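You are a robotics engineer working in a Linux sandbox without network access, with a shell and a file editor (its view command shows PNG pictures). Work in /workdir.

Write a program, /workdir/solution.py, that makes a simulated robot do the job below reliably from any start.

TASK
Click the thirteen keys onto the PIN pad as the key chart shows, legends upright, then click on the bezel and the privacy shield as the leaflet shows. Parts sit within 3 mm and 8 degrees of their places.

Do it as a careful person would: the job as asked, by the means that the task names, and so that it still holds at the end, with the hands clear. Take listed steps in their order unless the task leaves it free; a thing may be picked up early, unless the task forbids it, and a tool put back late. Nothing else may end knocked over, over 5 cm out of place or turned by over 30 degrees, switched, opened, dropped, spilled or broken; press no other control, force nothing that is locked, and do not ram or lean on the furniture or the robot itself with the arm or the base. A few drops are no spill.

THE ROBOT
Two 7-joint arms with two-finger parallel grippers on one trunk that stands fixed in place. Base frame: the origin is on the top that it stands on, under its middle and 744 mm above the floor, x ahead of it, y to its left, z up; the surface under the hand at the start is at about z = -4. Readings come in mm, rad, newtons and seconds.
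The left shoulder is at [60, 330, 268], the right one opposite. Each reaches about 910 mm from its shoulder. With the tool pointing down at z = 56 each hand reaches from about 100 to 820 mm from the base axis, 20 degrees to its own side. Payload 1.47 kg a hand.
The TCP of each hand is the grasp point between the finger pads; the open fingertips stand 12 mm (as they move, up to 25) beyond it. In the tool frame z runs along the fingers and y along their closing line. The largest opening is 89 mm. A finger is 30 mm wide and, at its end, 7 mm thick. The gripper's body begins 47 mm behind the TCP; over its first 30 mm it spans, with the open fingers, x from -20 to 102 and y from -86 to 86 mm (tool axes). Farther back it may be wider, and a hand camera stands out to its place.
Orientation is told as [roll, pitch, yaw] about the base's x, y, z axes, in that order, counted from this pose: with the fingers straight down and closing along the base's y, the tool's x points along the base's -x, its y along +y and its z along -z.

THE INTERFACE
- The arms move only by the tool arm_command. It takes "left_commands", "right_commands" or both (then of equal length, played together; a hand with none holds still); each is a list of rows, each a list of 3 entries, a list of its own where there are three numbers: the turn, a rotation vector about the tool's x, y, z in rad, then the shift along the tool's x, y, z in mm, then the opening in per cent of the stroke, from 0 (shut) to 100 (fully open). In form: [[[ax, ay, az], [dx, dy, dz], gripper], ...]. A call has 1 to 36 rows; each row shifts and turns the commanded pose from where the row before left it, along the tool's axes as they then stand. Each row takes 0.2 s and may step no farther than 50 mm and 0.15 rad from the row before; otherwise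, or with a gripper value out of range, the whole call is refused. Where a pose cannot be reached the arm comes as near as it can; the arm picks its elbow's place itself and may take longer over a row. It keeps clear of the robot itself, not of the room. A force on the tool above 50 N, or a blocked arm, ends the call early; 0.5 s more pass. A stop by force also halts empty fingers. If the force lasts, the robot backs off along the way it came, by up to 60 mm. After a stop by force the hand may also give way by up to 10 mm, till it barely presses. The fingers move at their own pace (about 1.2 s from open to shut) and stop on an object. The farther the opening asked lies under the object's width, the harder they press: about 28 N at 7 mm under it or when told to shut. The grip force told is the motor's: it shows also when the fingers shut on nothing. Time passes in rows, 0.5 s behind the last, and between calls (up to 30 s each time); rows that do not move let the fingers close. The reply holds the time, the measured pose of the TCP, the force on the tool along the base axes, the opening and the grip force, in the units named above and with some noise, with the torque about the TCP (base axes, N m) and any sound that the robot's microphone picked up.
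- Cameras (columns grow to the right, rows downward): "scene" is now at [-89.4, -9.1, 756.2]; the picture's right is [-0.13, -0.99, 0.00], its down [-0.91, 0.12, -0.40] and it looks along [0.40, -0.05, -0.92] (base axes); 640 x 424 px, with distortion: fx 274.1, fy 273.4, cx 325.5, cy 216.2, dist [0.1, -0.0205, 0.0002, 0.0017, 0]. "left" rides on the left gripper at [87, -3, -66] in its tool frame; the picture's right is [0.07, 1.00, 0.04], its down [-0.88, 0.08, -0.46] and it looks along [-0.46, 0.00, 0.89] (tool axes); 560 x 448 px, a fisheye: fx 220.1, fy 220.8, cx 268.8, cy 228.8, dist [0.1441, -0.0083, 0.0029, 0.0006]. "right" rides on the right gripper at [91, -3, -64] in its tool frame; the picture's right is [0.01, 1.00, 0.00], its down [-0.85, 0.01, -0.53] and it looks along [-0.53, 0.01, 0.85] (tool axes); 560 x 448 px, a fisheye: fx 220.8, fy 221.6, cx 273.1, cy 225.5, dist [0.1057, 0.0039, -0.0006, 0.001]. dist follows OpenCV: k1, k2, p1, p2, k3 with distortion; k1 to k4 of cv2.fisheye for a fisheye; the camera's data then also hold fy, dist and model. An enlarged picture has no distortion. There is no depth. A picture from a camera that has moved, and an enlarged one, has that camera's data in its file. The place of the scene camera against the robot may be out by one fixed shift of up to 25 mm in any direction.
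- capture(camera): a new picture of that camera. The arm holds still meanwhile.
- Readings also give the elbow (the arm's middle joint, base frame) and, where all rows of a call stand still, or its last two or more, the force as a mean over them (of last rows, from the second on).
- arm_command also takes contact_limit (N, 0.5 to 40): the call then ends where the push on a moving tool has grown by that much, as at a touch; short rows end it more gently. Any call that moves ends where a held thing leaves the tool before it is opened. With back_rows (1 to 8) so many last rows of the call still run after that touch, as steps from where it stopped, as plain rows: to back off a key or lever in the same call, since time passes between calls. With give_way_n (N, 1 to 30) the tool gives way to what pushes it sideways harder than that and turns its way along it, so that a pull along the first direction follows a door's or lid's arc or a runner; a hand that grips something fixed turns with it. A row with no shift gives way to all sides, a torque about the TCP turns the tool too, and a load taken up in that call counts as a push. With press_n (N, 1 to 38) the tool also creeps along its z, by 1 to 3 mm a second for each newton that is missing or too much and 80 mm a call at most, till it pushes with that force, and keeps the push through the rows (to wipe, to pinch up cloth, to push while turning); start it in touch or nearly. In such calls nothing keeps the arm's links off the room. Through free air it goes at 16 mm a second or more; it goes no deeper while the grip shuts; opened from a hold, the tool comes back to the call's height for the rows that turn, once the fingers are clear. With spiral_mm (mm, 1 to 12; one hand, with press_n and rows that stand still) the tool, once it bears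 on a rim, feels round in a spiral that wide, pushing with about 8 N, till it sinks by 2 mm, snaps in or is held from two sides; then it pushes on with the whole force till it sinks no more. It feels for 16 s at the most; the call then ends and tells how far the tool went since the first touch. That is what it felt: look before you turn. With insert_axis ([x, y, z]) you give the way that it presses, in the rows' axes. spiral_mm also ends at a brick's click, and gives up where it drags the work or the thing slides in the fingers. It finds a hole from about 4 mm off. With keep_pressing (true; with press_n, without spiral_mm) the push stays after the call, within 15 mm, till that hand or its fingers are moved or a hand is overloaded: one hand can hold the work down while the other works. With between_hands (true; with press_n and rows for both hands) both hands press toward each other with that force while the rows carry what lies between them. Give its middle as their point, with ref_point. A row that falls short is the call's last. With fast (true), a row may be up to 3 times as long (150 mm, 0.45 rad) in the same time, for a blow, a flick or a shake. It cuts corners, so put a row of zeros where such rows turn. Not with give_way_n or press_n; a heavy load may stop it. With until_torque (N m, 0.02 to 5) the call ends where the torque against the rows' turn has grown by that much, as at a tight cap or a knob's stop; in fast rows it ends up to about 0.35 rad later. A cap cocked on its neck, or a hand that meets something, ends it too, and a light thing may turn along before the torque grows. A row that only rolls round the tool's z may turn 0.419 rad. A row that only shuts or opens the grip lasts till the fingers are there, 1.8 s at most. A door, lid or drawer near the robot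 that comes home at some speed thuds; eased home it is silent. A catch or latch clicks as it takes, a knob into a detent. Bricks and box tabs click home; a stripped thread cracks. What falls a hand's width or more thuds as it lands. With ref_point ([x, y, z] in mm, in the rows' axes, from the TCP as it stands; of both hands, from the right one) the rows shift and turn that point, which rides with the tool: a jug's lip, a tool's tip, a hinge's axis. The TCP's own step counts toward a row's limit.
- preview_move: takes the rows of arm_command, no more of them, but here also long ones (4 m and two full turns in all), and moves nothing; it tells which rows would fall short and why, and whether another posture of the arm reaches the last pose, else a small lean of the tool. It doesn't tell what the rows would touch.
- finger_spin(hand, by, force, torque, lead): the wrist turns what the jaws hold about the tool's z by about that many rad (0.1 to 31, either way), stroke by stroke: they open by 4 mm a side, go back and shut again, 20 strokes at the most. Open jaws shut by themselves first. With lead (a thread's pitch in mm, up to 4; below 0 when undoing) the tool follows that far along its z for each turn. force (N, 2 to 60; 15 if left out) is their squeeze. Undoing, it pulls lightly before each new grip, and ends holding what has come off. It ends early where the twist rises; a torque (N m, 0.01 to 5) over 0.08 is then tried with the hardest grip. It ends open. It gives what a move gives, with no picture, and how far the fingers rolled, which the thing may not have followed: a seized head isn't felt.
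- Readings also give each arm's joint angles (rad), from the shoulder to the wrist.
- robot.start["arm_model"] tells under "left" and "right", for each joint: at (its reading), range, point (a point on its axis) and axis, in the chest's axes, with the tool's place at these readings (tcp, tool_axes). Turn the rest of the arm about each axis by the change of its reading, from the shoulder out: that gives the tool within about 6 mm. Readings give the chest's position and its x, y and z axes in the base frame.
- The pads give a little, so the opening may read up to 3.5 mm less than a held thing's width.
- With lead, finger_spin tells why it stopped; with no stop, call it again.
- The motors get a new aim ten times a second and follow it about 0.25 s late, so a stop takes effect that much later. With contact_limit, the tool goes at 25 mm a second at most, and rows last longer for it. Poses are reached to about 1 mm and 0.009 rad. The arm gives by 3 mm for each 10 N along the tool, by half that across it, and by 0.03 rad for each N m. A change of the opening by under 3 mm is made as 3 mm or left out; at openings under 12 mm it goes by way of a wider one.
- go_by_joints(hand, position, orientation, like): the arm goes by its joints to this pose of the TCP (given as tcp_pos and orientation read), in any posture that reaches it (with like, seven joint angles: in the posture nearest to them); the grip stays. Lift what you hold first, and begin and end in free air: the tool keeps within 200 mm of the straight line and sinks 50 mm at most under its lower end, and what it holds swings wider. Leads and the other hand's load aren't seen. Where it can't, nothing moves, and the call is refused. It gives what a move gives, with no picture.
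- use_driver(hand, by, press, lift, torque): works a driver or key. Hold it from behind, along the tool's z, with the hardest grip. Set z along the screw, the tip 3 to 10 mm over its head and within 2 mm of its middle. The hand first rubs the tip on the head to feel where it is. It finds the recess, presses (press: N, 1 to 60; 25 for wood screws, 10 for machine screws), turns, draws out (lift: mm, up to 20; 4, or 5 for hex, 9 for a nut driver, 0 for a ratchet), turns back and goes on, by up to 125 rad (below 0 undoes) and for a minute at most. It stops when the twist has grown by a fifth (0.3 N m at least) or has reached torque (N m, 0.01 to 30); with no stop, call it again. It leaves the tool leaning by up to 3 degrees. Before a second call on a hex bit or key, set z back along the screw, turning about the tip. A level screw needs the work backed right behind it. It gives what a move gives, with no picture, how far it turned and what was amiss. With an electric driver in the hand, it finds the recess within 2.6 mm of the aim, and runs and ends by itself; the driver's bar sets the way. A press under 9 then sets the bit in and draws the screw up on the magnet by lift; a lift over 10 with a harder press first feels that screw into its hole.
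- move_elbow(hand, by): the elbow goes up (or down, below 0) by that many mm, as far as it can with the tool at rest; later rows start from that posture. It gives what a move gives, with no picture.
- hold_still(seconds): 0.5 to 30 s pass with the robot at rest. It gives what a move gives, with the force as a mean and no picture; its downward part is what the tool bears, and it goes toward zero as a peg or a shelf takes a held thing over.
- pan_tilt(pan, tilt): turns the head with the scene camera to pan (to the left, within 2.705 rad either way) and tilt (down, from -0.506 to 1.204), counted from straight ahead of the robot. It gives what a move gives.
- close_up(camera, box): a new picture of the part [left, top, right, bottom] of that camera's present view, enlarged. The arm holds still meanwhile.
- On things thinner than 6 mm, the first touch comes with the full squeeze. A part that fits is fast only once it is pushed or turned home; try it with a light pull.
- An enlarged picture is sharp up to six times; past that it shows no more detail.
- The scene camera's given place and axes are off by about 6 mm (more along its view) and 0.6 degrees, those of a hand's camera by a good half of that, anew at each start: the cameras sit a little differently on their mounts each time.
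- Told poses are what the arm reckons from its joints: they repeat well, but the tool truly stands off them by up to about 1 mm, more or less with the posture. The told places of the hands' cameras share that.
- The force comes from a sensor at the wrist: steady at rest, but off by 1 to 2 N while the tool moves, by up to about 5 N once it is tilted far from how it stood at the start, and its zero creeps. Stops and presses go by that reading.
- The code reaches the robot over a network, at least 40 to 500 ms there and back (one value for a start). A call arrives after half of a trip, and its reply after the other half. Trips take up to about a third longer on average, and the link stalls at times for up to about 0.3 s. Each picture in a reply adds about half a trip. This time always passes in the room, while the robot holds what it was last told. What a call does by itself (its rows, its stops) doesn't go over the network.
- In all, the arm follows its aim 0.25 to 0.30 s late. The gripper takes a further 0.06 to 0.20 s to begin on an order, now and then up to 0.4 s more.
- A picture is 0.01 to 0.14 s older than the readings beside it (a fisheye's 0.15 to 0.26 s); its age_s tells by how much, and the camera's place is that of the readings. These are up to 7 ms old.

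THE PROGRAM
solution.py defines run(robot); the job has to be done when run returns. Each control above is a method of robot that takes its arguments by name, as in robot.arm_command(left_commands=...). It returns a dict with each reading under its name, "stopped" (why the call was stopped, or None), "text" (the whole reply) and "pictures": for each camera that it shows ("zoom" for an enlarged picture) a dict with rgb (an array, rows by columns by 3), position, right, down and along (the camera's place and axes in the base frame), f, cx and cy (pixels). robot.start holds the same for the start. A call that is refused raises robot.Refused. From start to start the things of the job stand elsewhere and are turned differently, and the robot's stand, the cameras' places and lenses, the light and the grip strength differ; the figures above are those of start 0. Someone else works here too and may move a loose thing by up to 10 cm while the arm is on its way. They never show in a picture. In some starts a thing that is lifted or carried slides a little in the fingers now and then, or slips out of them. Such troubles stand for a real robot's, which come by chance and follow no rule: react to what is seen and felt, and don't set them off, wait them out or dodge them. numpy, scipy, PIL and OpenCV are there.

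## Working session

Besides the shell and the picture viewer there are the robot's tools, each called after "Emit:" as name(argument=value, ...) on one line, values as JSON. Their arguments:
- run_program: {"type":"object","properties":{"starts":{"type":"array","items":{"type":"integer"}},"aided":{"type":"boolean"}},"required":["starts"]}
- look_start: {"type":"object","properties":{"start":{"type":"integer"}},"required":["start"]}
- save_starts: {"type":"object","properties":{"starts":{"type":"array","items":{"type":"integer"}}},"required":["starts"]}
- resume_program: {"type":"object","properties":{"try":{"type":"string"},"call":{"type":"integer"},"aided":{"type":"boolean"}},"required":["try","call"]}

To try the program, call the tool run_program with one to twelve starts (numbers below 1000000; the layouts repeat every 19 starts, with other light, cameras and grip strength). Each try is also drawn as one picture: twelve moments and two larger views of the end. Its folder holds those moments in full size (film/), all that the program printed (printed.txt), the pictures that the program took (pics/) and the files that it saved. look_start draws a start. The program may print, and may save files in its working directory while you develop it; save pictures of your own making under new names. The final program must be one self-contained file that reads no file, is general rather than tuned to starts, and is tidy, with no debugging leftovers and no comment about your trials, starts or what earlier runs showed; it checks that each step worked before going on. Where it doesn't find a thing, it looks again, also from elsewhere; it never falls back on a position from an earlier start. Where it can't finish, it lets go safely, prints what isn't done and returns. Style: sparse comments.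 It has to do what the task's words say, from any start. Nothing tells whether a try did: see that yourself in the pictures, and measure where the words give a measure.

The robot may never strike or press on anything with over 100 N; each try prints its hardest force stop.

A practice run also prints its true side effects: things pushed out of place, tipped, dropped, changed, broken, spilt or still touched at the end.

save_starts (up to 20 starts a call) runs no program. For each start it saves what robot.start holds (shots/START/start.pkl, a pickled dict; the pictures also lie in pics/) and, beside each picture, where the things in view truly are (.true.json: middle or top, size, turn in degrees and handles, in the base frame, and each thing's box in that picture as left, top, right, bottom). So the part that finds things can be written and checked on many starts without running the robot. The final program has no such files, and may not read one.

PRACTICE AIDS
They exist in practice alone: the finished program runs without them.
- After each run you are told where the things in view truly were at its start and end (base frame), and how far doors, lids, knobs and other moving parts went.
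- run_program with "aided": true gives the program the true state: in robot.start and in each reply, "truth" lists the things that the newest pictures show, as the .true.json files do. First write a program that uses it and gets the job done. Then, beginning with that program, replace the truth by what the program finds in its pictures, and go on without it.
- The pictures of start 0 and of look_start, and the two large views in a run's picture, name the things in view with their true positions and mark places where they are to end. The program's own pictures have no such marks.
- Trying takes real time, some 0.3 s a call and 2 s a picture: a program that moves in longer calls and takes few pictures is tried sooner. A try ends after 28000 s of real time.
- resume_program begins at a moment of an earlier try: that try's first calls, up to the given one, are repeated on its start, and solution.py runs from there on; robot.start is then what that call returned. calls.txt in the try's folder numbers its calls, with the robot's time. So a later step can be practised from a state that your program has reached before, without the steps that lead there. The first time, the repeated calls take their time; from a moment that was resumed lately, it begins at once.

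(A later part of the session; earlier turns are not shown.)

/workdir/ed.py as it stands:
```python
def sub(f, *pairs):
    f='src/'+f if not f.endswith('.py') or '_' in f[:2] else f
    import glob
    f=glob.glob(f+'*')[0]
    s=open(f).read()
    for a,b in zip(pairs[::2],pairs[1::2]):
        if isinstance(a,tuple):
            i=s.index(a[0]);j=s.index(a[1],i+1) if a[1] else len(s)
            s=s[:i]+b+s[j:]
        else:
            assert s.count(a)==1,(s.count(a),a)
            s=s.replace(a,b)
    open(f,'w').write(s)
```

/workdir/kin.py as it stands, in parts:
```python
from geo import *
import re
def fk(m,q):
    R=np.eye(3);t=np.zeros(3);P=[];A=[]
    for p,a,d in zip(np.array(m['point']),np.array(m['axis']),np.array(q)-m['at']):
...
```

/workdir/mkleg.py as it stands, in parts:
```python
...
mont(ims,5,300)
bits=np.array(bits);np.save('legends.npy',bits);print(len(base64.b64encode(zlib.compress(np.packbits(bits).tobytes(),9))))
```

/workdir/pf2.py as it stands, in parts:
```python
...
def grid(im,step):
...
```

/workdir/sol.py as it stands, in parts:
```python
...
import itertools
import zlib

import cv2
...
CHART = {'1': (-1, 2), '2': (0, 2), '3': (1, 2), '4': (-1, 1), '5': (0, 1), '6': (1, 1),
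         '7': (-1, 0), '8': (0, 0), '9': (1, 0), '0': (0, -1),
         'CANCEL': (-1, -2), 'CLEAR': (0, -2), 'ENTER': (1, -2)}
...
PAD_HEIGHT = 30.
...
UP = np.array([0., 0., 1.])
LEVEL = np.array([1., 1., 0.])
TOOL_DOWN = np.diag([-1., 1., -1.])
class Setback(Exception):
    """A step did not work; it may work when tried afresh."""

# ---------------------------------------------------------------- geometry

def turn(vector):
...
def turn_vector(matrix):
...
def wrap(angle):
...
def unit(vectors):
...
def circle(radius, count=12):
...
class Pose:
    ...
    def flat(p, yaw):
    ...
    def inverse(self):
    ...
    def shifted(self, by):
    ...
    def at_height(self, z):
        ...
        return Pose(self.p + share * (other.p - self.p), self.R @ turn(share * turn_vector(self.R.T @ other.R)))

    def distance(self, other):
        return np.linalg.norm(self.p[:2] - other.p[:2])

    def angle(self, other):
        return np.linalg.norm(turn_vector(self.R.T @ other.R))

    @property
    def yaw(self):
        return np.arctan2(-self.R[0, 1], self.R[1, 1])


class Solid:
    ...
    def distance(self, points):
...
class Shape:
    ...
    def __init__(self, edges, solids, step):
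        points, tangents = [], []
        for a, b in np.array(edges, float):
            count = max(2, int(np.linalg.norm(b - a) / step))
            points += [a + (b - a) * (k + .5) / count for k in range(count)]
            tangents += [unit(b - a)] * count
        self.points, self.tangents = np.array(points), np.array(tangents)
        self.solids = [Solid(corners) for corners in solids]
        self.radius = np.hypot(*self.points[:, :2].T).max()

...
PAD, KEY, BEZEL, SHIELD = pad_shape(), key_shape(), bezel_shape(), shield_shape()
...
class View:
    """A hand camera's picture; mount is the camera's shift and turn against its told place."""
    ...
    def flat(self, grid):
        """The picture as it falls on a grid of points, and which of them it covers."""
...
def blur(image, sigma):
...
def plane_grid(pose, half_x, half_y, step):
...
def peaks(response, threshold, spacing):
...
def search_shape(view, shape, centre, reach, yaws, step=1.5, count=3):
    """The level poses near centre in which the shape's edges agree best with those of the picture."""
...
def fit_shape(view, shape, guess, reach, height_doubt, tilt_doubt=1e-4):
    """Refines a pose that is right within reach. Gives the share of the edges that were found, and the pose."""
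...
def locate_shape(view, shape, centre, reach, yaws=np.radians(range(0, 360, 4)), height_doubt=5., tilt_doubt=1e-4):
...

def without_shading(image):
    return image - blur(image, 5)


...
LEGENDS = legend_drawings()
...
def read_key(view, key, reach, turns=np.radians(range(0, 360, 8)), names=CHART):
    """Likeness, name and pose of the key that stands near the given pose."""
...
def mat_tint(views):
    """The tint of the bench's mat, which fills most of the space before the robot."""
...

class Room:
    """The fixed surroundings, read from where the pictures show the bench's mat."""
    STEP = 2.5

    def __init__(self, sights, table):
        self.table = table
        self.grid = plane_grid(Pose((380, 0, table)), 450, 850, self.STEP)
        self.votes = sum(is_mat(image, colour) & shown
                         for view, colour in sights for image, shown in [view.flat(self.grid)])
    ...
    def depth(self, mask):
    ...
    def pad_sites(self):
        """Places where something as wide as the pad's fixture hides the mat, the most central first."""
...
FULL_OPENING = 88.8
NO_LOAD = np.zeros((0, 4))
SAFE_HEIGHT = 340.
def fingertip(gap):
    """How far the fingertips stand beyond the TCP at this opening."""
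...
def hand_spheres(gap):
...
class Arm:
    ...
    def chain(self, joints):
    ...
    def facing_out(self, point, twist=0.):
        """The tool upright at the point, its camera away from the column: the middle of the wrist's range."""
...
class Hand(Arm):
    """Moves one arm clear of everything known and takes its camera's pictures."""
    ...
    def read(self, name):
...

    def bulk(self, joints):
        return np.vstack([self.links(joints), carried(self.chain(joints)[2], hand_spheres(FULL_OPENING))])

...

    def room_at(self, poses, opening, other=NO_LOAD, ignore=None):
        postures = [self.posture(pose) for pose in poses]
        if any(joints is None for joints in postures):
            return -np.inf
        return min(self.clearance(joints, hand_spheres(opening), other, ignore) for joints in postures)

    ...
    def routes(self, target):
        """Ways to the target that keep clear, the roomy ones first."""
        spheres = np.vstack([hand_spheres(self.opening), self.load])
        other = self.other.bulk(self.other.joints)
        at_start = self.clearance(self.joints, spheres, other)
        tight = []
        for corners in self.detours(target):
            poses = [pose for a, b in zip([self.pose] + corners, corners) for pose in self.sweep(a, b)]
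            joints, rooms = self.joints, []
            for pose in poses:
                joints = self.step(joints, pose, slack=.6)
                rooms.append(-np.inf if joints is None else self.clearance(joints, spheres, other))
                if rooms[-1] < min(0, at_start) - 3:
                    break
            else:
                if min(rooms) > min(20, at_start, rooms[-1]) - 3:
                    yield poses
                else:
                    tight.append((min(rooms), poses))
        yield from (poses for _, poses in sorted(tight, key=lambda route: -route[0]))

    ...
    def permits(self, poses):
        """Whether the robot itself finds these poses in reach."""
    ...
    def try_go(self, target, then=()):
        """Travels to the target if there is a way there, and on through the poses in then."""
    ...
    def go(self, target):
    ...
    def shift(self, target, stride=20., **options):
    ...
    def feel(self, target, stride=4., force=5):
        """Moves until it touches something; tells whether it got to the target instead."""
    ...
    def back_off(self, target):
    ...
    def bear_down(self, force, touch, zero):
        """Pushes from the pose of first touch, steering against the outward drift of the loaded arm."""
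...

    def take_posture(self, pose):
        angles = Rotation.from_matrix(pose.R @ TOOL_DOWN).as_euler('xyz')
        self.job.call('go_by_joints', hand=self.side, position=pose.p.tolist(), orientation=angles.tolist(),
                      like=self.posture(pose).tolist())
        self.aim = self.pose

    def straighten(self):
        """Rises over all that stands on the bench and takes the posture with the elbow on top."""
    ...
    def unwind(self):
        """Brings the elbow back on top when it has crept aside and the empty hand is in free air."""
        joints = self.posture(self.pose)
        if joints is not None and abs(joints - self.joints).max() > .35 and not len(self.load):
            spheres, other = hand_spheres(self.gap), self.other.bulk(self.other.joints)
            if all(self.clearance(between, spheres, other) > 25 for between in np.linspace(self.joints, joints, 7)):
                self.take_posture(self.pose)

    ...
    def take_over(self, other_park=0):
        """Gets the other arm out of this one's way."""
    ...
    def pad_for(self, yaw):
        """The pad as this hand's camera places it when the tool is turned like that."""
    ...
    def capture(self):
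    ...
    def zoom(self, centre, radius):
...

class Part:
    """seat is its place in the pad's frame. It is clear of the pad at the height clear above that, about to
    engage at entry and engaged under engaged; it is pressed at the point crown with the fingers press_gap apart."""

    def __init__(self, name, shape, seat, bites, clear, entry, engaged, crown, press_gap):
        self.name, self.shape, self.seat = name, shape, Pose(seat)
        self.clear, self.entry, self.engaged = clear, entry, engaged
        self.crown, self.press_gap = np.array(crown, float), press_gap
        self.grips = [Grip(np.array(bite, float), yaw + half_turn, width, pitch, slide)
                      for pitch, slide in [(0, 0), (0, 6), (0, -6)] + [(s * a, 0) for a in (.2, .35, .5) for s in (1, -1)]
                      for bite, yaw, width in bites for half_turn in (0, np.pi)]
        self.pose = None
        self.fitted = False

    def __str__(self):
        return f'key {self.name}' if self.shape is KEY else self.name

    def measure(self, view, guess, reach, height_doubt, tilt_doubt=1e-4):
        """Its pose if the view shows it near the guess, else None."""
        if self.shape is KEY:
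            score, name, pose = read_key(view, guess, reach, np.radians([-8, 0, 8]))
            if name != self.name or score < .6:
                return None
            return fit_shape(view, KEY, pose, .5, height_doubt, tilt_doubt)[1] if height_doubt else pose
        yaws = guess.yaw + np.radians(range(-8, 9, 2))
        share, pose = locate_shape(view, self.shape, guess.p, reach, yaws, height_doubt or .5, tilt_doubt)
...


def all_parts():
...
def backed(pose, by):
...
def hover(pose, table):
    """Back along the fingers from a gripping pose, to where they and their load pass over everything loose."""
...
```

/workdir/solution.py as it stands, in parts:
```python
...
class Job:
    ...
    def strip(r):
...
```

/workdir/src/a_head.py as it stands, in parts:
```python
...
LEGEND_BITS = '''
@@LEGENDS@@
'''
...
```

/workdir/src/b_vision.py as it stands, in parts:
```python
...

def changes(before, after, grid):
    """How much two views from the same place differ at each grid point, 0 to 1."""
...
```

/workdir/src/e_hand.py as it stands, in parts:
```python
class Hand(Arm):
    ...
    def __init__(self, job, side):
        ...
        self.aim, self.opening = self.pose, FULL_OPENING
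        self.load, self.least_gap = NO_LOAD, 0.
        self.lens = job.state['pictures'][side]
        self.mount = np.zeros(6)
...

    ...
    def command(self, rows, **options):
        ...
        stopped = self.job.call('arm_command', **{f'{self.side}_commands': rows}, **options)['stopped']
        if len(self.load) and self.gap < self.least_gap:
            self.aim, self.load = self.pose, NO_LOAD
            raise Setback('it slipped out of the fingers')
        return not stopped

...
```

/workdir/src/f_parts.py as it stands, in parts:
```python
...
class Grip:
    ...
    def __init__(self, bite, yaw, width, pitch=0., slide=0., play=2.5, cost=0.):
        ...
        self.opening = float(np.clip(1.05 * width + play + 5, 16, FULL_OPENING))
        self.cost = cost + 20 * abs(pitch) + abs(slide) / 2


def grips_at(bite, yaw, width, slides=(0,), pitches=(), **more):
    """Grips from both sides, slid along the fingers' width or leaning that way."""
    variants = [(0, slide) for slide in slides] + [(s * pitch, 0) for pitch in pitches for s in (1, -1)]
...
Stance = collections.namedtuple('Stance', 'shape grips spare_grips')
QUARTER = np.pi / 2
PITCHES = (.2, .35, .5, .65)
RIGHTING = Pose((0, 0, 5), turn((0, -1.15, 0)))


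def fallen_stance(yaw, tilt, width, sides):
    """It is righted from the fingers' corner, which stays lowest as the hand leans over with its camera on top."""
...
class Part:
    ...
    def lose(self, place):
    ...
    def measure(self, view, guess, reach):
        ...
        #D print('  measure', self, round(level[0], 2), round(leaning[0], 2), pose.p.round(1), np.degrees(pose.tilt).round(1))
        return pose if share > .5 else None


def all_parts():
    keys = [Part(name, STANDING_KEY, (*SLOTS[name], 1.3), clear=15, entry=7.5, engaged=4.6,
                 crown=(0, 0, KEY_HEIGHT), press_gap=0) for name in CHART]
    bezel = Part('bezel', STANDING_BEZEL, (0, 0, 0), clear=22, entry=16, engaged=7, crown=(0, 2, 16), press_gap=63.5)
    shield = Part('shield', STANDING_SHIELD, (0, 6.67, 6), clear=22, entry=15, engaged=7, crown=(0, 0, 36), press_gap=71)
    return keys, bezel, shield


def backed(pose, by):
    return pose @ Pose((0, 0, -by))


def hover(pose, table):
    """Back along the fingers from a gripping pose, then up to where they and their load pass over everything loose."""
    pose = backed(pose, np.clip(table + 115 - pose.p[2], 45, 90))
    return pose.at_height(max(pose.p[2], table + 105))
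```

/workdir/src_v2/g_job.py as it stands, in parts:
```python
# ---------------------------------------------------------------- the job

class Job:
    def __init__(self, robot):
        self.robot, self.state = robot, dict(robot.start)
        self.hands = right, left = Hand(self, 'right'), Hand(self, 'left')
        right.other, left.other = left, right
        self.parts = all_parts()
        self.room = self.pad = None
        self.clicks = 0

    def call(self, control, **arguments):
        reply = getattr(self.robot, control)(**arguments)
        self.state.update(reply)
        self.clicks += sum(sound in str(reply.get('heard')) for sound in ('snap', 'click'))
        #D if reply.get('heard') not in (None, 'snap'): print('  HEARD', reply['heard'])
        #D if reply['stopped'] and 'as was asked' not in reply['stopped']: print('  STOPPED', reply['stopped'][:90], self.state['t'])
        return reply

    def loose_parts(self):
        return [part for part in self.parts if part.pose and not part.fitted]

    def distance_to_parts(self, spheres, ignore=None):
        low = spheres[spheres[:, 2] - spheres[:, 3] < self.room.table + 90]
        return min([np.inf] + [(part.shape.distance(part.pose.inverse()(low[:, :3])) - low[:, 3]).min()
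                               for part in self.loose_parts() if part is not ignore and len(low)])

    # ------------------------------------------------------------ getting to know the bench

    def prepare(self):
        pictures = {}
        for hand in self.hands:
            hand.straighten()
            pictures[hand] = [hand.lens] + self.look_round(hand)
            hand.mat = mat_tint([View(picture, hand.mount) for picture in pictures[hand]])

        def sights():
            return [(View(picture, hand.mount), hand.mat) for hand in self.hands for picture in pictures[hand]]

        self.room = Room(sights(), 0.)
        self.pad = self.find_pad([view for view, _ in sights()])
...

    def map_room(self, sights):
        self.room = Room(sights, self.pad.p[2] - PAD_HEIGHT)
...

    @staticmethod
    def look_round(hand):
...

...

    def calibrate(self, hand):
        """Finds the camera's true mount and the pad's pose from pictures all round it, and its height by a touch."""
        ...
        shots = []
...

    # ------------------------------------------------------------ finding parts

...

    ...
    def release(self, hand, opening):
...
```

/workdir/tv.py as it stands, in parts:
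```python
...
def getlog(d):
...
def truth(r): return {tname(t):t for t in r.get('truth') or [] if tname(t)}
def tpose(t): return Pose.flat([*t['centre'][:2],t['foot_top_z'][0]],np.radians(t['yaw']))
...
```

```bash
cd /workdir && python3 - <<'E'
from ed import sub
sub('a_','''# ---------------------------------------------------------------- geometry''','''class DeadEnd(Setback):
    """Trying again is of no use until something else has changed."""


# ---------------------------------------------------------------- geometry''')
sub('e_',"        self.load, self.least_gap = NO_LOAD, 0.\n","        self.hold = None\n",
'''        if len(self.load) and self.gap < self.least_gap:
            self.aim, self.load = self.pose, NO_LOAD
            raise Setback('it slipped out of the fingers')
''','''        if self.hold and not self.hold.grip.fits(self.gap):
            part, self.hold, self.aim = self.hold.part, None, self.pose
            part.lose(self.pose.p)
            raise Setback(f'the {part} slipped out of the fingers')
''',
"and not len(self.load):","and not self.hold:",
"np.vstack([hand_spheres(self.opening), self.load])","np.vstack([hand_spheres(self.opening), self.load()])",
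'''    def bulk(self, joints):''','''    def load(self):
        if not self.hold:
            return NOTHING
        corners = self.hold.pose(self.hold.part.shape.corners)
        return np.c_[corners, np.ones(len(corners))]

    def bulk(self, joints):''',
"other=NO_LOAD","other=NOTHING",
'''    def take_posture(''','''    def release(self):
        hold, self.hold = self.hold, None
        hold.part.lose(self.pose(hold.pose.p))
        self.grip(hold.grip.opening)

    def take_posture(''')
sub('d_',"NO_LOAD =","NOTHING =")
sub('a_',"        self.radius = ","        self.corners = np.vstack(solids)\n        self.radius = ")
sub('f_','''        self.cost = cost + 20 * abs(pitch) + abs(slide) / 2
''','''        self.cost = cost + 20 * abs(pitch) + abs(slide) / 2

    def fits(self, gap):
        return abs(gap - self.width) < self.play
''',
"QUARTER = np.pi / 2\n","""# A part in a hand, with its pose in the tool's frame.
Hold = collections.namedtuple('Hold', 'part grip pose')
# park is where the other arm waits. Without rests the part goes to the pad, else to the first of them in reach.
Plan = collections.namedtuple('Plan', 'part hand grip park rests')

QUARTER = np.pi / 2
""",
"        self.fitted = False\n","        self.fitted, self.presses = False, 0\n")
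s=open('src/g_job.py').read()
prep=s[s.index('    def map_room'):s.index('    # ------------------------------------------------------------ finding parts')]
a=prep.index('    @staticmethod');b=prep.index('    def calibrate')
prep=prep[:a]+prep[b:]
open('src/g_job.py','w').write('''
# ---------------------------------------------------------------- the bench

class Bench:
    """What is known of the bench and the parts on it, and the ways of finding out."""

    def __init__(self, robot):
        self.robot, self.state = robot, dict(robot.start)
        self.hands = right, left = Hand(self, 'right'), Hand(self, 'left')
        right.other, left.other = left, right
        self.keys, self.covers = all_parts()
        self.parts = self.keys + self.covers
        self.room = self.pad = self.reference = None
        self.sounds = []

    def call(self, control, **arguments):
        try:
            reply = getattr(self.robot, control)(**arguments)
        except self.robot.Refused as refusal:
            raise Setback(f'the robot refused a move ({refusal})') from None
        self.state.update(reply)
        self.sounds += re.findall('snap|click|pop', str(reply.get('heard')))
        #D if reply.get('heard') not in (None, 'snap'): print('  HEARD', reply['heard'])
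        #D if reply.get('stopped') and 'as was asked' not in reply['stopped']: print('  STOPPED', reply['stopped'][:90], self.state['t'])
        return reply

    def loose_parts(self):
        return [part for part in self.parts if part.pose and not part.fitted]

    def distance_to_parts(self, spheres, ignore=None):
        distances = [np.inf]
        for shape, pose in [(PAD, self.pad)] + [(p.shape, p.pose) for p in self.parts if p.pose and p is not ignore]:
            near = spheres[np.linalg.norm(spheres[:, :3] - pose.p, axis=1) - spheres[:, 3] < shape.radius + 40]
            if len(near):
                distances.append((shape.distance(pose.inverse()(near[:, :3])) - near[:, 3]).min())
        return min(distances)

    # ------------------------------------------------------------ the pad and the room

    def survey(self):
        pictures = {hand: [hand.lens] for hand in self.hands}

        def sights():
            return [(View(picture, hand.mount), hand.mat) for hand in self.hands for picture in pictures[hand]]

        for back in (0, 70, 70):
            for hand in self.hands:
                hand.straighten()
                pictures[hand] += self.look_round(hand, hand.pose.p - (back, 0, 0))
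                hand.mat = mat_tint([View(picture, hand.mount) for picture in pictures[hand]])
            self.room = Room(sights(), 0.)
            self.pad = self.find_pad([view for view, _ in sights()])
            if self.pad:
                break
        else:
            raise DeadEnd('the PIN pad is not to be seen')
        for hand in self.hands:
            self.map_room(sights())
            self.calibrate(hand)
        self.map_room(sights())
        self.reference = self.view_fixture()
        self.take_stock(self.room.spots(sights()), self.parts)

    @staticmethod
    def look_round(hand, point):
        pictures = []
        for twist in (1.7, -1.7, 0):
            hand.shift(hand.facing_out(point, twist))
            pictures.append(hand.capture())
        return pictures

    def find_pad(self, views):
        for site in self.room.pad_sites():
            fits = [search_shape(view, PAD, site + PAD_HEIGHT * UP, 55, np.radians(range(0, 360, 5)))[0] for view in views]
            score, pose = max(fits, key=lambda fit: fit[0])
            #D print('pad site', site.round(), round(score, 2))
            if score > .58:
                return pose
        return None

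'''+prep+'''    # ------------------------------------------------------------ parts on the mat

    def explained(self, spot):
        return any(part.shape.distance(part.pose.inverse()([spot + 5 * UP]))[0] < (5 if part.is_key else 12)
                   for part in self.loose_parts())

    def look_down(self, site, height):
        """Brings a camera over the site; gives its hand, or None."""
        options = []
        for hand in self.hands:
            for z, inward, twist in itertools.product((height, height + 110), (0, 40, 110, -90, -160), (0, 1.5, -1.5)):
                pose = hand.facing_out(site - inward * unit(site * LEVEL - hand.base), twist).at_height(z)
                off_centre = np.linalg.norm((pose((40, 0, 0)) - site)[:2])
                options.append((off_centre + z / 2 + 60 * hand.parked + hand.sign * site[1] / 8, hand, pose))
        for _, hand, pose in sorted(options, key=lambda option: option[0]):
            if hand.room_at([pose], FULL_OPENING, hand.other.parks[0][1]) > 15:
                hand.take_over()
                hand.opening = FULL_OPENING
                if hand.try_go(pose):
                    return hand
        return None

    def note_key(self, view, spot):
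        score, name, pose = read_key(view, Pose(spot), 9)
        key = self.keys[list(CHART).index(name)]
        if score > .74 and not key.fitted and fit_shape(view, KEY, pose, .5, .15)[0] > .35:
            #D print(f'{name}:{score:.2f}', end=' ')
            key.stance, key.pose = key.standing, pose
            return True
        return False

    def examine(self, hand, view):
        """Notes the parts that stand in view; gives the spots that none of them explains."""
        strange = [spot for spot in self.room.spots([(view, hand.mat)])[:24] if not self.note_key(view, spot)]
        for part in self.covers:
            strange = [spot for spot in strange if not self.explained(spot)]
            if len(strange) > 1 and not part.fitted:
                score, pose = search_shape(view, part.shape, np.mean(strange, 0), 90, np.radians(range(0, 360, 5)))[0]
                if score > (.5 if part.pose else .38):
                    share, pose = locate_shape(hand.zoom(pose.p + 10 * UP, 95), part.shape, pose.p, 45, height_doubt=.5)
                    #D print(f'{part}:{score:.2f}/{share:.2f}', end=' ')
                    if share > .66:
                        part.pose = pose
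        #D print(' <- examine', hand.side, hand.pose.p.round(), len(strange))
        return [spot for spot in strange if not self.explained(spot)]

    def examine_fallen(self, hand, key, spot):
        view = hand.zoom(spot + 5 * UP, 22)
        if not self.note_key(view, spot):
            share, stance, pose = read_fallen(view, spot)
            if share > .6:
                key.stance, key.pose = stance, pose

    def take_stock(self, spots, wanted):
        """Looks closely at one spot after another until the wanted parts are found."""
        visited = []
        for spot in spots:
            if all(part.pose for part in wanted):
                return
            if self.explained(spot) or any(np.linalg.norm(spot - site) < 60 for site in visited):
                continue
            near = [other for other in spots[:20] if np.linalg.norm(other - spot) < 115 and not self.explained(other)]
            site = (np.min(near + [spot], 0) + np.max(near + [spot], 0)) / 2
            visited.append(site)
            hand = self.look_down(site, 220)
            for strange in self.examine(hand, hand.zoom(site + 5 * UP, 95))[:3] if hand else []:
                if len(wanted) == 1 and wanted[0].is_key and not wanted[0].pose:
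                    self.examine_fallen(hand, wanted[0], strange)

    def search_mat(self, part, site):
        hand = self.look_down(site, 300)
        spots = self.room.spots([(View(hand.capture(), hand.mount), hand.mat)]) if hand else []
        self.take_stock([spot for spot in spots if np.linalg.norm((spot - site)[:2]) < 260][:30], [part])

    # ------------------------------------------------------------ parts on the fixture

    def seat(self, hand, part, yaw):
        pose = hand.pad_for(yaw) @ part.seat
        return Pose.flat(pose.p, pose.yaw)

    def view_fixture(self):
        hand = self.look_down(self.pad(FIXTURE_MIDDLE), 220)
        if not hand:
            raise Setback('no camera gets over the pad')
        return hand, hand.aim, hand.zoom(self.pad(FIXTURE_MIDDLE), 120)

    def sits(self, hand, part):
        """Whether the hand's camera shows the part in its seat."""
        seat = self.seat(hand, part, hand.pose.yaw)
        pose = part.measure(hand.zoom(seat(part.crown), part.shape.radius + 15), seat, 5)
        #D print('  sits', pose and ((pose.p - seat.p).round(1).tolist(), round(np.degrees(pose.angle(seat)))))
        return pose and np.linalg.norm(pose.p - seat.p) < 3 and pose.angle(seat) < np.radians(8)

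    def search_fixture(self, part):
        """Looks for what has fallen onto the fixture since the last part was fitted."""
        hand, pose, before = self.reference
        hand.take_over()
        hand.opening = FULL_OPENING
        hand.go(pose)
        view = hand.zoom(self.pad(FIXTURE_MIDDLE), 120)
        patch = changed_patch(before, view, plane_grid(self.pad @ Pose(FIXTURE_MIDDLE), 80, 103, .7), part.shape.radius)
        #D print('  patch', patch and (patch.p.round(), np.degrees(patch.yaw).round()))
        if patch and part.is_key:
            for z in np.arange(self.pad.p[2] + 30, self.room.table + 5, -.5):
                point = view.eye + (patch.p - view.eye) * (z - view.eye[2]) / (patch.p - view.eye)[2]
                if min(self.room.distance(point[None])[0], self.distance_to_parts(np.array([[*point, 0]]))) < 5.5:
                    break
            part.stance, part.pose = STRAY_KEY, Pose(point - 5.5 * UP, patch.R)
        elif patch:
            share, pose = locate_leaning(hand.zoom(patch.p, 120), part.shape, patch.p)
            #D print('  leaning', round(share, 2), pose.p.round(), np.degrees([pose.yaw, pose.tilt]).round())
            if share > .55:
                part.pose = pose

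    def search(self, part):
        """Looks for a part where it was lost, then on the fixture, then all over the bench."""
        if part.lost_at is not None:
            self.search_mat(part, part.lost_at)
        if not part.pose:
            self.search_fixture(part)
        for y in (0, -280, 280):
            if not part.pose:
                self.search_mat(part, np.array([300, y, self.room.table]))
        self.take_stock(list(self.room.grid[::48, ::48][self.room.open[::48, ::48]]), [part])
        if not part.pose:
            raise DeadEnd(f'the {part} is nowhere to be seen')

''')
open('src/h_job.py','w').write('''
# ---------------------------------------------------------------- the job

class Job(Bench):

    # ------------------------------------------------------------ choosing grips

    def room_to_grip(self, hand, part, pose, grip, park=0):
        tool = pose @ grip.pose
        return hand.room_at([tool, hover(tool, self.room.table)], grip.opening, hand.other.parks[park][1], part)

    def onward_grips(self, part):
        """The hands and grips with which the part can be put on the pad, or be righted."""
        over = (self.pad @ part.seat).shifted(8 * UP)
        return [(hand, grip) for hand in self.hands for grip in part.stance.grips
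                if not part.stands or self.room_to_grip(hand, part, over, grip) > 2]

    def ranked(self, part, pose, choices, park=0):
        """Those of the hands and grips that have room, the best first."""
        options = []
        for hand, grip in choices:
            room = self.room_to_grip(hand, part, pose, grip, park) if park < len(hand.other.parks) else 0
            if room > 1:
                effort = hand.parked + hand.sign * pose.p[1] / 100 + abs(hand.twist(pose @ grip.pose)) / 3
                options.append((grip.cost + 10 * part.failures[grip] - min(room, 10) + effort, hand, grip))
        return [(hand, grip) for _, hand, grip in sorted(options, key=lambda option: option[0])]

    def rests(self, hand, part, grip, origin, park=0, lean=Pose(), onward=()):
        """Poses on bare mat that this grip can bring the part to, and one of the onward grips take it from."""
        places = self.room.grid[::16, ::16][self.room.depth(self.room.open)[::16, ::16] > part.shape.radius + 18]
        places = [place for place in places if np.linalg.norm(place - origin.p) > 50
                  and self.distance_to_parts(np.array([[*place, part.shape.radius]]), part) > 22]
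        places.sort(key=lambda place: np.linalg.norm(place - origin.p) + 2 * np.linalg.norm(place - (280, 0, 0)))
        for place, angle in itertools.product(places[:30], (0, .7, -.7, 1.4, -1.4, 2.1, -2.1, 2.8, -2.8)):
            rest = Pose.flat(place, origin.yaw + angle) @ lean
            if self.room_to_grip(hand, part, rest, grip, park) > 8 and (
                    not onward or any(self.ranked(part, rest, [choice]) for choice in onward)):
                yield rest

    def moves(self, part, choices, **aim):
        for park in (0, 1):
            for hand, grip in self.ranked(part, part.pose, choices, park)[:10]:
                rests = self.rests(hand, part, grip, part.pose, park, **aim)
                first = next(rests, None)
                if first:
                    yield Plan(part, hand, grip, park, itertools.chain([first], rests))

    def moves_aside(self, part):
        choices = list(itertools.product(self.hands, part.stance.grips + part.stance.spare_grips))
        return self.moves(part, choices, onward=self.onward_grips(part))

    def plans(self, part):
        """Ways to get on with the part: to the pad or upright, else to a better place, else its neighbour away."""
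        onward = self.onward_grips(part)
        if part.stands:
            for park in (0, 1):
                yield from (Plan(part, *choice, park, None) for choice in self.ranked(part, part.pose, onward, park))
        else:
            yield from self.moves(part, onward, lean=RIGHTING)
        yield from self.moves_aside(part)
        for cover in self.covers:
            if cover is not part and cover in self.loose_parts() and cover.pose.distance(part.pose) < 140:
                yield from self.moves_aside(cover)

    # ------------------------------------------------------------ picking up and setting down

    def approach(self, wanted):
        """Brings a hand over the part by the first plan that the robot can follow."""
        for plan in self.plans(wanted):
            part, hand, grip, park, _ = plan
            #D print(part, 'plan', hand.side, 'w', grip.width, 'cost', round(grip.cost), 'park', park, part.pose.p.round(), ([STRAY_KEY] + FALLEN_KEYS + [part.stance]).index(part.stance), 'move' if plan.rests else '', 't', self.state['t'])
            hand.take_over(park)
            hand.opening = grip.opening
            tool = part.pose @ grip.pose
            if hand.try_go(hover(tool, self.room.table), then=[tool]):
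                return plan
        raise DeadEnd(f'the {wanted} is out of reach')

    def pick(self, hand, part, grip):
        if part.stance is not STRAY_KEY:
            expected, view = part.pose, hand.zoom(part.pose.p + 8 * UP, part.shape.radius / 2 + 50)
            self.examine(hand, view)
            part.follow(view, expected, 12)
        tool = part.pose @ grip.pose
        part.failures[grip] += 1
        if hand.room_at([tool], grip.opening, ignore=part) < 0 or not hand.permits([backed(tool, 60), tool]):
            raise Setback(f'something is in the way of the {part}')
        hand.shift(backed(tool, 70))
        if hand.feel(backed(tool, 24)) and part.is_key and part.stance is not STRAY_KEY:
            part.follow(hand.zoom(part.pose.p + 8 * UP, 18), part.pose, 4)
            tool = part.pose @ grip.pose
        if not (hand.feel(backed(tool, 23)) and hand.feel(tool, 2.5) and grip.fits(hand.grip(0))):
            #D print('  miss', (hand.pose.p - tool.p).round(1), hand.gap)
            part.lose(part.pose.p)
            hand.grip(grip.opening)
            raise Setback(f'the fingers missed the {part}')
        #D print('  picked', part.pose.p.round(1), 'gap', hand.gap, 'off', (hand.pose.p - tool.p).round(1))
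        hand.hold = Hold(part, grip, Pose(hand.pose.inverse()(part.pose.p) * (1, 0, 1) + grip.pose.inverse().p * (0, 1, 0), grip.pose.R.T))
        part.pose = None
        hand.shift(hand.aim.shifted(12 * UP), 6)
        hand.shift(hover(tool, self.room.table))
        part.failures[grip] -= 1

    def set_down(self, hand, rests):
        """Lowers what the hand holds to the first of the rests that it can get to, or else straight down."""
        tools = (rest @ hand.hold.pose.inverse() for rest in itertools.islice(rests, 12))
        tool = next((tool for tool in tools if hand.try_go(hover(tool, self.room.table), then=[tool])), None)
        tool = tool or hand.pose.at_height(self.room.table + 15)
        if hand.feel(tool.shifted(14 * UP)):
            hand.feel(tool.shifted(-6 * UP), .8, 3)
        #D print('  set down', tool.p.round(), (hand.pose.p - tool.p).round(1), hand.joints)
        hand.release()
        hand.back_off(hover(tool, self.room.table))

    def free_hand(self, hand):
        """Lifts the hand clear and puts away what it still holds."""
        if hand.pose.p[2] < self.room.table + 100:
            hand.back_off(hover(hand.pose, self.room.table))
        if hand.hold:
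            part, grip, held = hand.hold
            self.set_down(hand, self.rests(hand, part, grip, hand.pose @ held))

    # ------------------------------------------------------------ fitting

    @staticmethod
    def check_hold(hand):
        """The held part's pose in the tool's frame as the camera now shows it."""
        part, _, held = hand.hold
        guess = hand.pose @ held
        pose = part.measure(hand.zoom(guess(part.crown / 2), part.shape.radius + 10), guess, 7)
        if not pose:
            raise Setback(f'the {part} sits askew in the fingers')
        now = hand.pose.inverse() @ pose
        #D print('  hold change', (now.p - held.p).round(1), np.degrees(turn_vector(now.R @ held.R.T)).round(1))
        return Pose(now.p, held.R) if part.is_key else now

    def insert(self, hand):
        """Lowers the held part into its seat, feeling round for it if need be, and lets go."""
        part, grip, held = hand.hold
        seat = self.seat(hand, part, (self.pad @ grip.pose).yaw)
        hand.go(hover(seat @ held.inverse(), self.room.table))
        hand.feel((seat @ held.inverse()).shifted((part.clear + 4) * UP))
        tool = seat @ self.check_hold(hand).inverse()
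        for x, y, yaw in SEARCH_PATTERN:
            aim = tool @ Pose.flat((x, y, 0), yaw)
            hand.feel(aim.shifted(part.clear * UP))
            hand.feel(aim.shifted(part.entry * UP), 2)
            hand.feel(aim.shifted(-2 * UP), .6, 5)
            #D print('  insert', (x, y), (aim.R.T @ (hand.pose.p - aim.p)).round(1), hand.read('force'))
            if hand.pose.p[2] - aim.p[2] < part.engaged:
                part.presses = 0
                hand.release()
                return
            hand.shift(hand.pose.at_height(aim.p[2] + part.clear), 3)
        part.failures[grip] += .3
        raise Setback(f'the {part} does not go into its seat')

    def clicked(self):
        return self.sounds[-1:] in (['snap'], ['click'])

    def press(self, hand, part):
        """Pushes the part home from above, until it clicks."""
        seat = self.seat(hand, part, hand.pose.yaw)
        tool = Pose(seat(part.crown) + fingertip(part.press_gap) * UP, turn(UP * hand.pose.yaw) @ TOOL_DOWN)
        if part.is_key:
            # The fingers are wider than a key: keep them off the neighbours that are already in.
            tool = tool @ Pose((tool.R[:, 0] @ seat.R @ (3, -5, 0), 0, 0))
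        else:
            # Fingertips that lie aslant across the thin walls cannot slip off them.
            tool = tool @ Pose.flat((0, 0, 0), np.copysign(.3, hand.twist(tool)))
        part.presses += 1
        hand.shift(hand.aim.at_height(max(hand.aim.p[2], tool.p[2] + 14)), 6)
        hand.grip(part.press_gap)
        hand.feel(tool.shifted(8 * UP))
        zero = hand.read('force')
        hand.feel(tool.shifted(-3 * UP), .7, 3)
        touch = hand.pose
        #D print('  proud', round(touch.p[2] - tool.p[2], 1), end=' ')
        if not -2 < touch.p[2] - tool.p[2] < 3.8:
            raise Setback(f'the {part} is not in its seat')
        for force in (10, 17, 24, 31, 38):
            hand.bear_down(force, touch, zero)
            if self.clicked():
                break
        #D print('press', force, (hand.pose.p - tool.p).round(1), hand.read('force'), hand.gap, self.sounds, end=' ')
        hand.bear_down(2, touch, zero)
        proud = hand.pose.p[2] - tool.p[2]
        #D print('after', round(proud, 1))
        hand.back_off(hover(tool, self.room.table))
        if not self.clicked() and (proud > .5 or part.presses < 2):
            raise Setback(f'the {part} does not click')

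    def finish(self, hand, part):
        self.press(hand, part)
        overview = self.view_fixture()
        if not self.sits(overview[0], part):
            raise Setback(f'the {part} does not sit right')
        part.fitted, part.pose, self.reference = True, self.pad @ part.seat, overview

    def return_to_seat(self, part):
        """If a part that was let go over the pad lies in its seat, brings a hand over it and gives that hand."""
        if part.presses < 3 and part.lost_at is not None and self.pad.distance(Pose(part.lost_at)) < 60:
            if self.sits(self.view_fixture()[0], part):
                seat = self.pad @ part.seat
                for hand, grip in self.ranked(part, seat.shifted(8 * UP), self.onward_grips(part)):
                    hand.take_over()
                    if hand.try_go(hover(seat @ grip.pose, self.room.table)):
                        return hand
        return None

    def handle(self, wanted):
        """Takes the part one step on."""
        hand = None if wanted.pose else self.return_to_seat(wanted)
        if not hand:
            if not wanted.pose:
                self.search(wanted)
            part, hand, grip, _, rests = self.approach(wanted)
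            self.pick(hand, part, grip)
            if rests:
                self.set_down(hand, rests)
                return
            self.insert(hand)
        self.finish(hand, wanted)

    def due(self):
        """The parts whose turn it is; a pop means that what was fitted last has to be checked and pressed again."""
        if 'pop' in self.sounds[-1:]:
            for part in [cover for cover in self.covers if cover.fitted] or [key for key in self.keys if key.fitted]:
                part.lose(part.pose.p)
                part.presses = 1
        self.sounds = []
        return [key for key in self.keys if not key.fitted] or [cover for cover in self.covers if not cover.fitted][:1]

    def assemble(self):
        """Fits the parts in their order; a key that gives lasting trouble waits until the others are in."""
        spent, troubles = collections.Counter(), {}
        while due := self.due():
            part = min(due, key=lambda part: spent[part] // PATIENCE)
            if spent[part] >= 3 * PATIENCE:
                raise DeadEnd(troubles.get(part, f'the {part} cannot be brought to the pad'))
            spent[part] += 1
            try:
                for hand in self.hands:
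                    self.free_hand(hand)
                self.handle(part)
            except Setback as setback:
                #D print('SETBACK', setback, self.state['t'])
                troubles[part] = str(setback)
                spent[part] += PATIENCE * isinstance(setback, DeadEnd)

    def withdraw(self):
        for hand in self.hands:
            if hand.parks:
                with contextlib.suppress(Setback):
                    self.free_hand(hand)
                    hand.opening = FULL_OPENING
                    hand.go(hand.pose.at_height(max(hand.pose.p[2], 220)))


def run(robot):
    job = Job(robot)
    try:
        try:
            job.survey()
        except Setback:
            #D print('SETBACK in survey')
            job.survey()
        job.assemble()
    except Setback as setback:
        print(f'Stopped: {setback}. Not fitted:', ', '.join(str(part) for part in job.parts if not part.fitted))
    job.withdraw()
''')
sub('e_','''    def load(self):''','''    @property
    def parked(self):
        return any(np.linalg.norm(self.pose.p - pose.p) < 10 for pose, _ in self.parks)

    def load(self):''')
sub('a_',"import zlib\n","import re\nimport zlib\n")
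sub('c_',"class Room:","FIXTURE_MIDDLE = (0, 19, 0)\n\n\nclass Room:","-6))]\n\n\nFIX","-6))]\nFIX")
sub('f_',"return keys, bezel, shield","return keys, [bezel, shield]",
'''class Part:''','''def read_fallen(view, spot):
    """Share of the edges found, stance and pose of the fallen key that best explains the spot."""
    fits = [(*locate_shape(view, stance.shape, spot, 9, np.radians(range(0, 360, 8)), .15), stance) for stance in FALLEN_KEYS]
    #D print('  fallen', spot.round(), [(round(float(s), 2), round(np.degrees(p.yaw))) for s, p, _ in fits])
    share, pose, stance = max(fits, key=lambda fit: fit[0])
    return share, stance, pose


class Part:''',
'''        return pose if share > .5 else None
''','''        return pose if share > .5 else None

    def follow(self, view, expected, reach):
        """Updates its pose from a closer view, in which it has to lie much as expected."""
        stance = self.stance
        if self.stands:
            self.pose = self.measure(view, expected, reach)
        else:
            share, self.pose = fit_shape(view, self.shape, expected, 2, .15)
            best = read_fallen(view, expected.p)
            if best[0] > share + .05:
                share, self.stance, self.pose = best
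            self.pose = self.pose if share > .5 else None
        if not self.pose:
            self.lose(expected.p)
        if not self.pose or self.stance is not stance or self.pose.distance(expected) > reach or self.pose.angle(expected) > .2:
            raise Setback(f'the {self} does not lie as expected')
''',
"RIGHTING = Pose((0, 0, 5), turn((0, -1.15, 0)))\n","""RIGHTING = Pose((0, 0, 5), turn((0, -1.15, 0)))
SEARCH_PATTERN = ((0, 0, 0), (1.1, 0, 0), (-1.1, 0, 0), (0, 1, 0), (0, -1, 0), (0, 0, .02), (0, 0, -.02), (2.3, 0, 0), (-2.3, 0, 0))
PATIENCE = 8
""")
sub('b_',('def changes(',None),'''def changed_patch(before, after, grid, radius):
    """Middle and direction of the patch of a grid in which two views from the same place differ most, or None."""
    (a, in_a), (b, in_b) = before.flat(grid), after.flat(grid)
    ratio = np.log((blur(b, 1) + 30) / (blur(a, 1) + 30))
    ratio -= np.median(ratio[in_a & in_b], 0)
    changed = (abs(ratio).max(-1) / .15 - .5).clip(0, 1) * (in_a & in_b)
    cells = peaks(blur(changed, 6), .45, 9)
    if not cells:
        return None
    points = grid[(blur(changed, 1.5) > .6) & (np.linalg.norm(grid - grid[cells[0]], axis=-1) < 1.7 * radius)]
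    middle, _, angle = cv2.minAreaRect(np.vstack([points, grid[cells[0]]])[:, :2].astype(np.float32))
    return Pose.flat((*middle, grid[cells[0]][2]), np.radians(angle))

''',
'''def without_shading''','''def locate_leaning(view, shape, centre):
    """Like locate_shape, for a large part that lies at any slant within 20 of the centre's height."""
    leans, yaws = np.vstack([np.zeros(3), circle(.22, 6), circle(.45, 10)]), np.radians(range(0, 360, 6))
    for reach in (60, 20):
        guesses = [search_shape(view, shape, centre + z * UP, reach, yaws, lean, 1)[0] for z in (-18, -2, 14) for lean in leans]
        guesses.sort(key=lambda guess: -guess[0])
        centre = guesses[0][1].at_height(centre[2]).p
    return max((fit_shape(view, shape, guess, 4, 10, .2) for _, guess in guesses[:10]), key=lambda fit: fit[0])


def without_shading''')
E
cat > build.py <<'E'
import sys,glob,base64,zlib,textwrap,numpy as np
s='\n\n\n'.join(open(f).read().strip('\n') for f in sorted(glob.glob('src/[a-w]_*.py')))
b=base64.b64encode(zlib.compress(np.packbits(np.load('legends.npy')).tobytes(),9)).decode()
s=s.replace('@@LEGENDS@@','\n'.join(textwrap.wrap(b,116))).rstrip()+'\n'
dev=s.replace('#D ','')
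open('sol.py','w').write(dev)
if len(sys.argv)>1 and sys.argv[1]=='final':
    open('solution.py','w').write(''.join(l for l in s.splitlines(True) if not l.lstrip().startswith('#D ')))
elif len(sys.argv)>1:
    open('solution.py','w').write(dev+''.join(open(f).read() for f in sys.argv[1:]))
E
python3 build.py
cat > t5.py <<'E'
from tv import *
import sys,io,contextlib
def mkjob(d,upto=None):
    L=getlog(d)
    class R: start=L[0][2]
    j=Job(R);sights=[];out=open(d+'/out.txt').read()
    for h in j.hands:
        m=re.search(h.side+r' mount \[([^]]*)\].*pad \[([^]]*)\]',out);h.mount=np.array(m[1].split(),float)
        V=[View(r['pictures'][h.side],h.mount) for _,_,r in L[:20] if h.side in (r.get('pictures') or {})];h.mat=mat_tint(V);sights+=[(v,h.mat) for v in V]
    yaw=np.median([float(x) for x in re.findall(r'pad view.*\] (\S+)',out)])
    j.pad=Pose.flat(np.array(m[2].split(),float),np.radians(yaw))
    with contextlib.redirect_stdout(io.StringIO()): j.map_room(sights)
    T={}
    for _,_,r in L[:40][::-1]: T.update(truth(r))
    for p in j.parts:
        if p.name in T: p.pose=tpose(T[p.name]).at_height(j.room.table)
    return j,L
def desc(p,pl):
    if not pl: return f'NONE{p.pose.p[:2]}'
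    return pl.hand.side[0]+(f'c{pl.grip.cost:.0f}' if pl.grip.cost else '')+('P' if pl.park else '')+(f'{p.pose.p[:2]}w{pl.grip.width}->{next(pl.rests).p[:2]}' if pl.rests else '')
if __name__=='__main__':
  for i in (19,1,2,3,4,5,6,7,8):
    j,L=mkjob(f'runs/012_start{i}');t=time.time();o=[]
    for p in j.parts:
        o.append(f'{p.name}:'+desc(p,next(j.plans(p),None)));p.fitted=True;p.pose=j.pad@p.seat
    print(i,' '.join(o),round(time.time()-t))
E
python3 t5.py
```

```text
19 1:r 2:r 3:l 4:r 5:rP 6:l 7:l 8:l 9:r 0:l CANCEL:l CLEAR:r ENTER:l bezel:rc3 shield:l 4
1 1:l 2:rc13[ 106. -238.]w12->[210. -50.] 3:r 4:l 5:r 6:l 7:r 8:l 9:r 0:lc4[248. 402.]w12->[250. -50.] CANCEL:lc3 CLEAR:r ENTER:r bezel:r shield:r 9
2 1:rc6[456.  46.]w17->[210. -10.] 2:r 3:rc3 4:r 5:r 6:l 7:r 8:r 9:l 0:l CANCEL:rc3 CLEAR:lc3 ENTER:l bezel:l shield:r 7
3 1:l 2:r 3:r 4:r 5:r 6:l 7:l 8:l 9:l 0:r CANCEL:rc3 CLEAR:rc4[448. -18.]w12->[210. -10.] ENTER:l bezel:rP shield:r 8
4 1:r 2:l 3:r 4:rc3 5:r 6:r 7:rc3 8:r 9:r 0:lc3P CANCEL:l CLEAR:r ENTER:l bezel:lc18[119. 211.]w3->[210. 110.] shield:r 6
5 1:rP 2:lP 3:r 4:r 5:l 6:r 7:rc7[ 244. -392.]w12->[290.  30.] 8:l 9:l 0:r CANCEL:r CLEAR:l ENTER:r bezel:l shield:r 7
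6 1:rP 2:l 3:l 4:r 5:rP 6:l 7:r 8:l 9:l 0:r CANCEL:rc3 CLEAR:rc3 ENTER:r bezel:l shield:r 4
7 1:lc10[93.  5.]w17->[210. -10.] 2:r 3:rc7P[141. 284.]w17->[290.  70.] 4:r 5:r 6:r 7:rP 8:rP 9:lc6[420.  72.]w17->[290.  70.] 0:rP CANCEL:r CLEAR:r ENTER:l bezel:l shield:rc4[ 284. -394.]w82.6->[ 210. -170.] 15
8 1:rP 2:l 3:l 4:rc3P 5:l 6:l 7:rc3 8:rP 9:rc22[442. -13.]w17->[210. -10.] 0:r CANCEL:l CLEAR:l ENTER:l bezel:r shield:r 7
```

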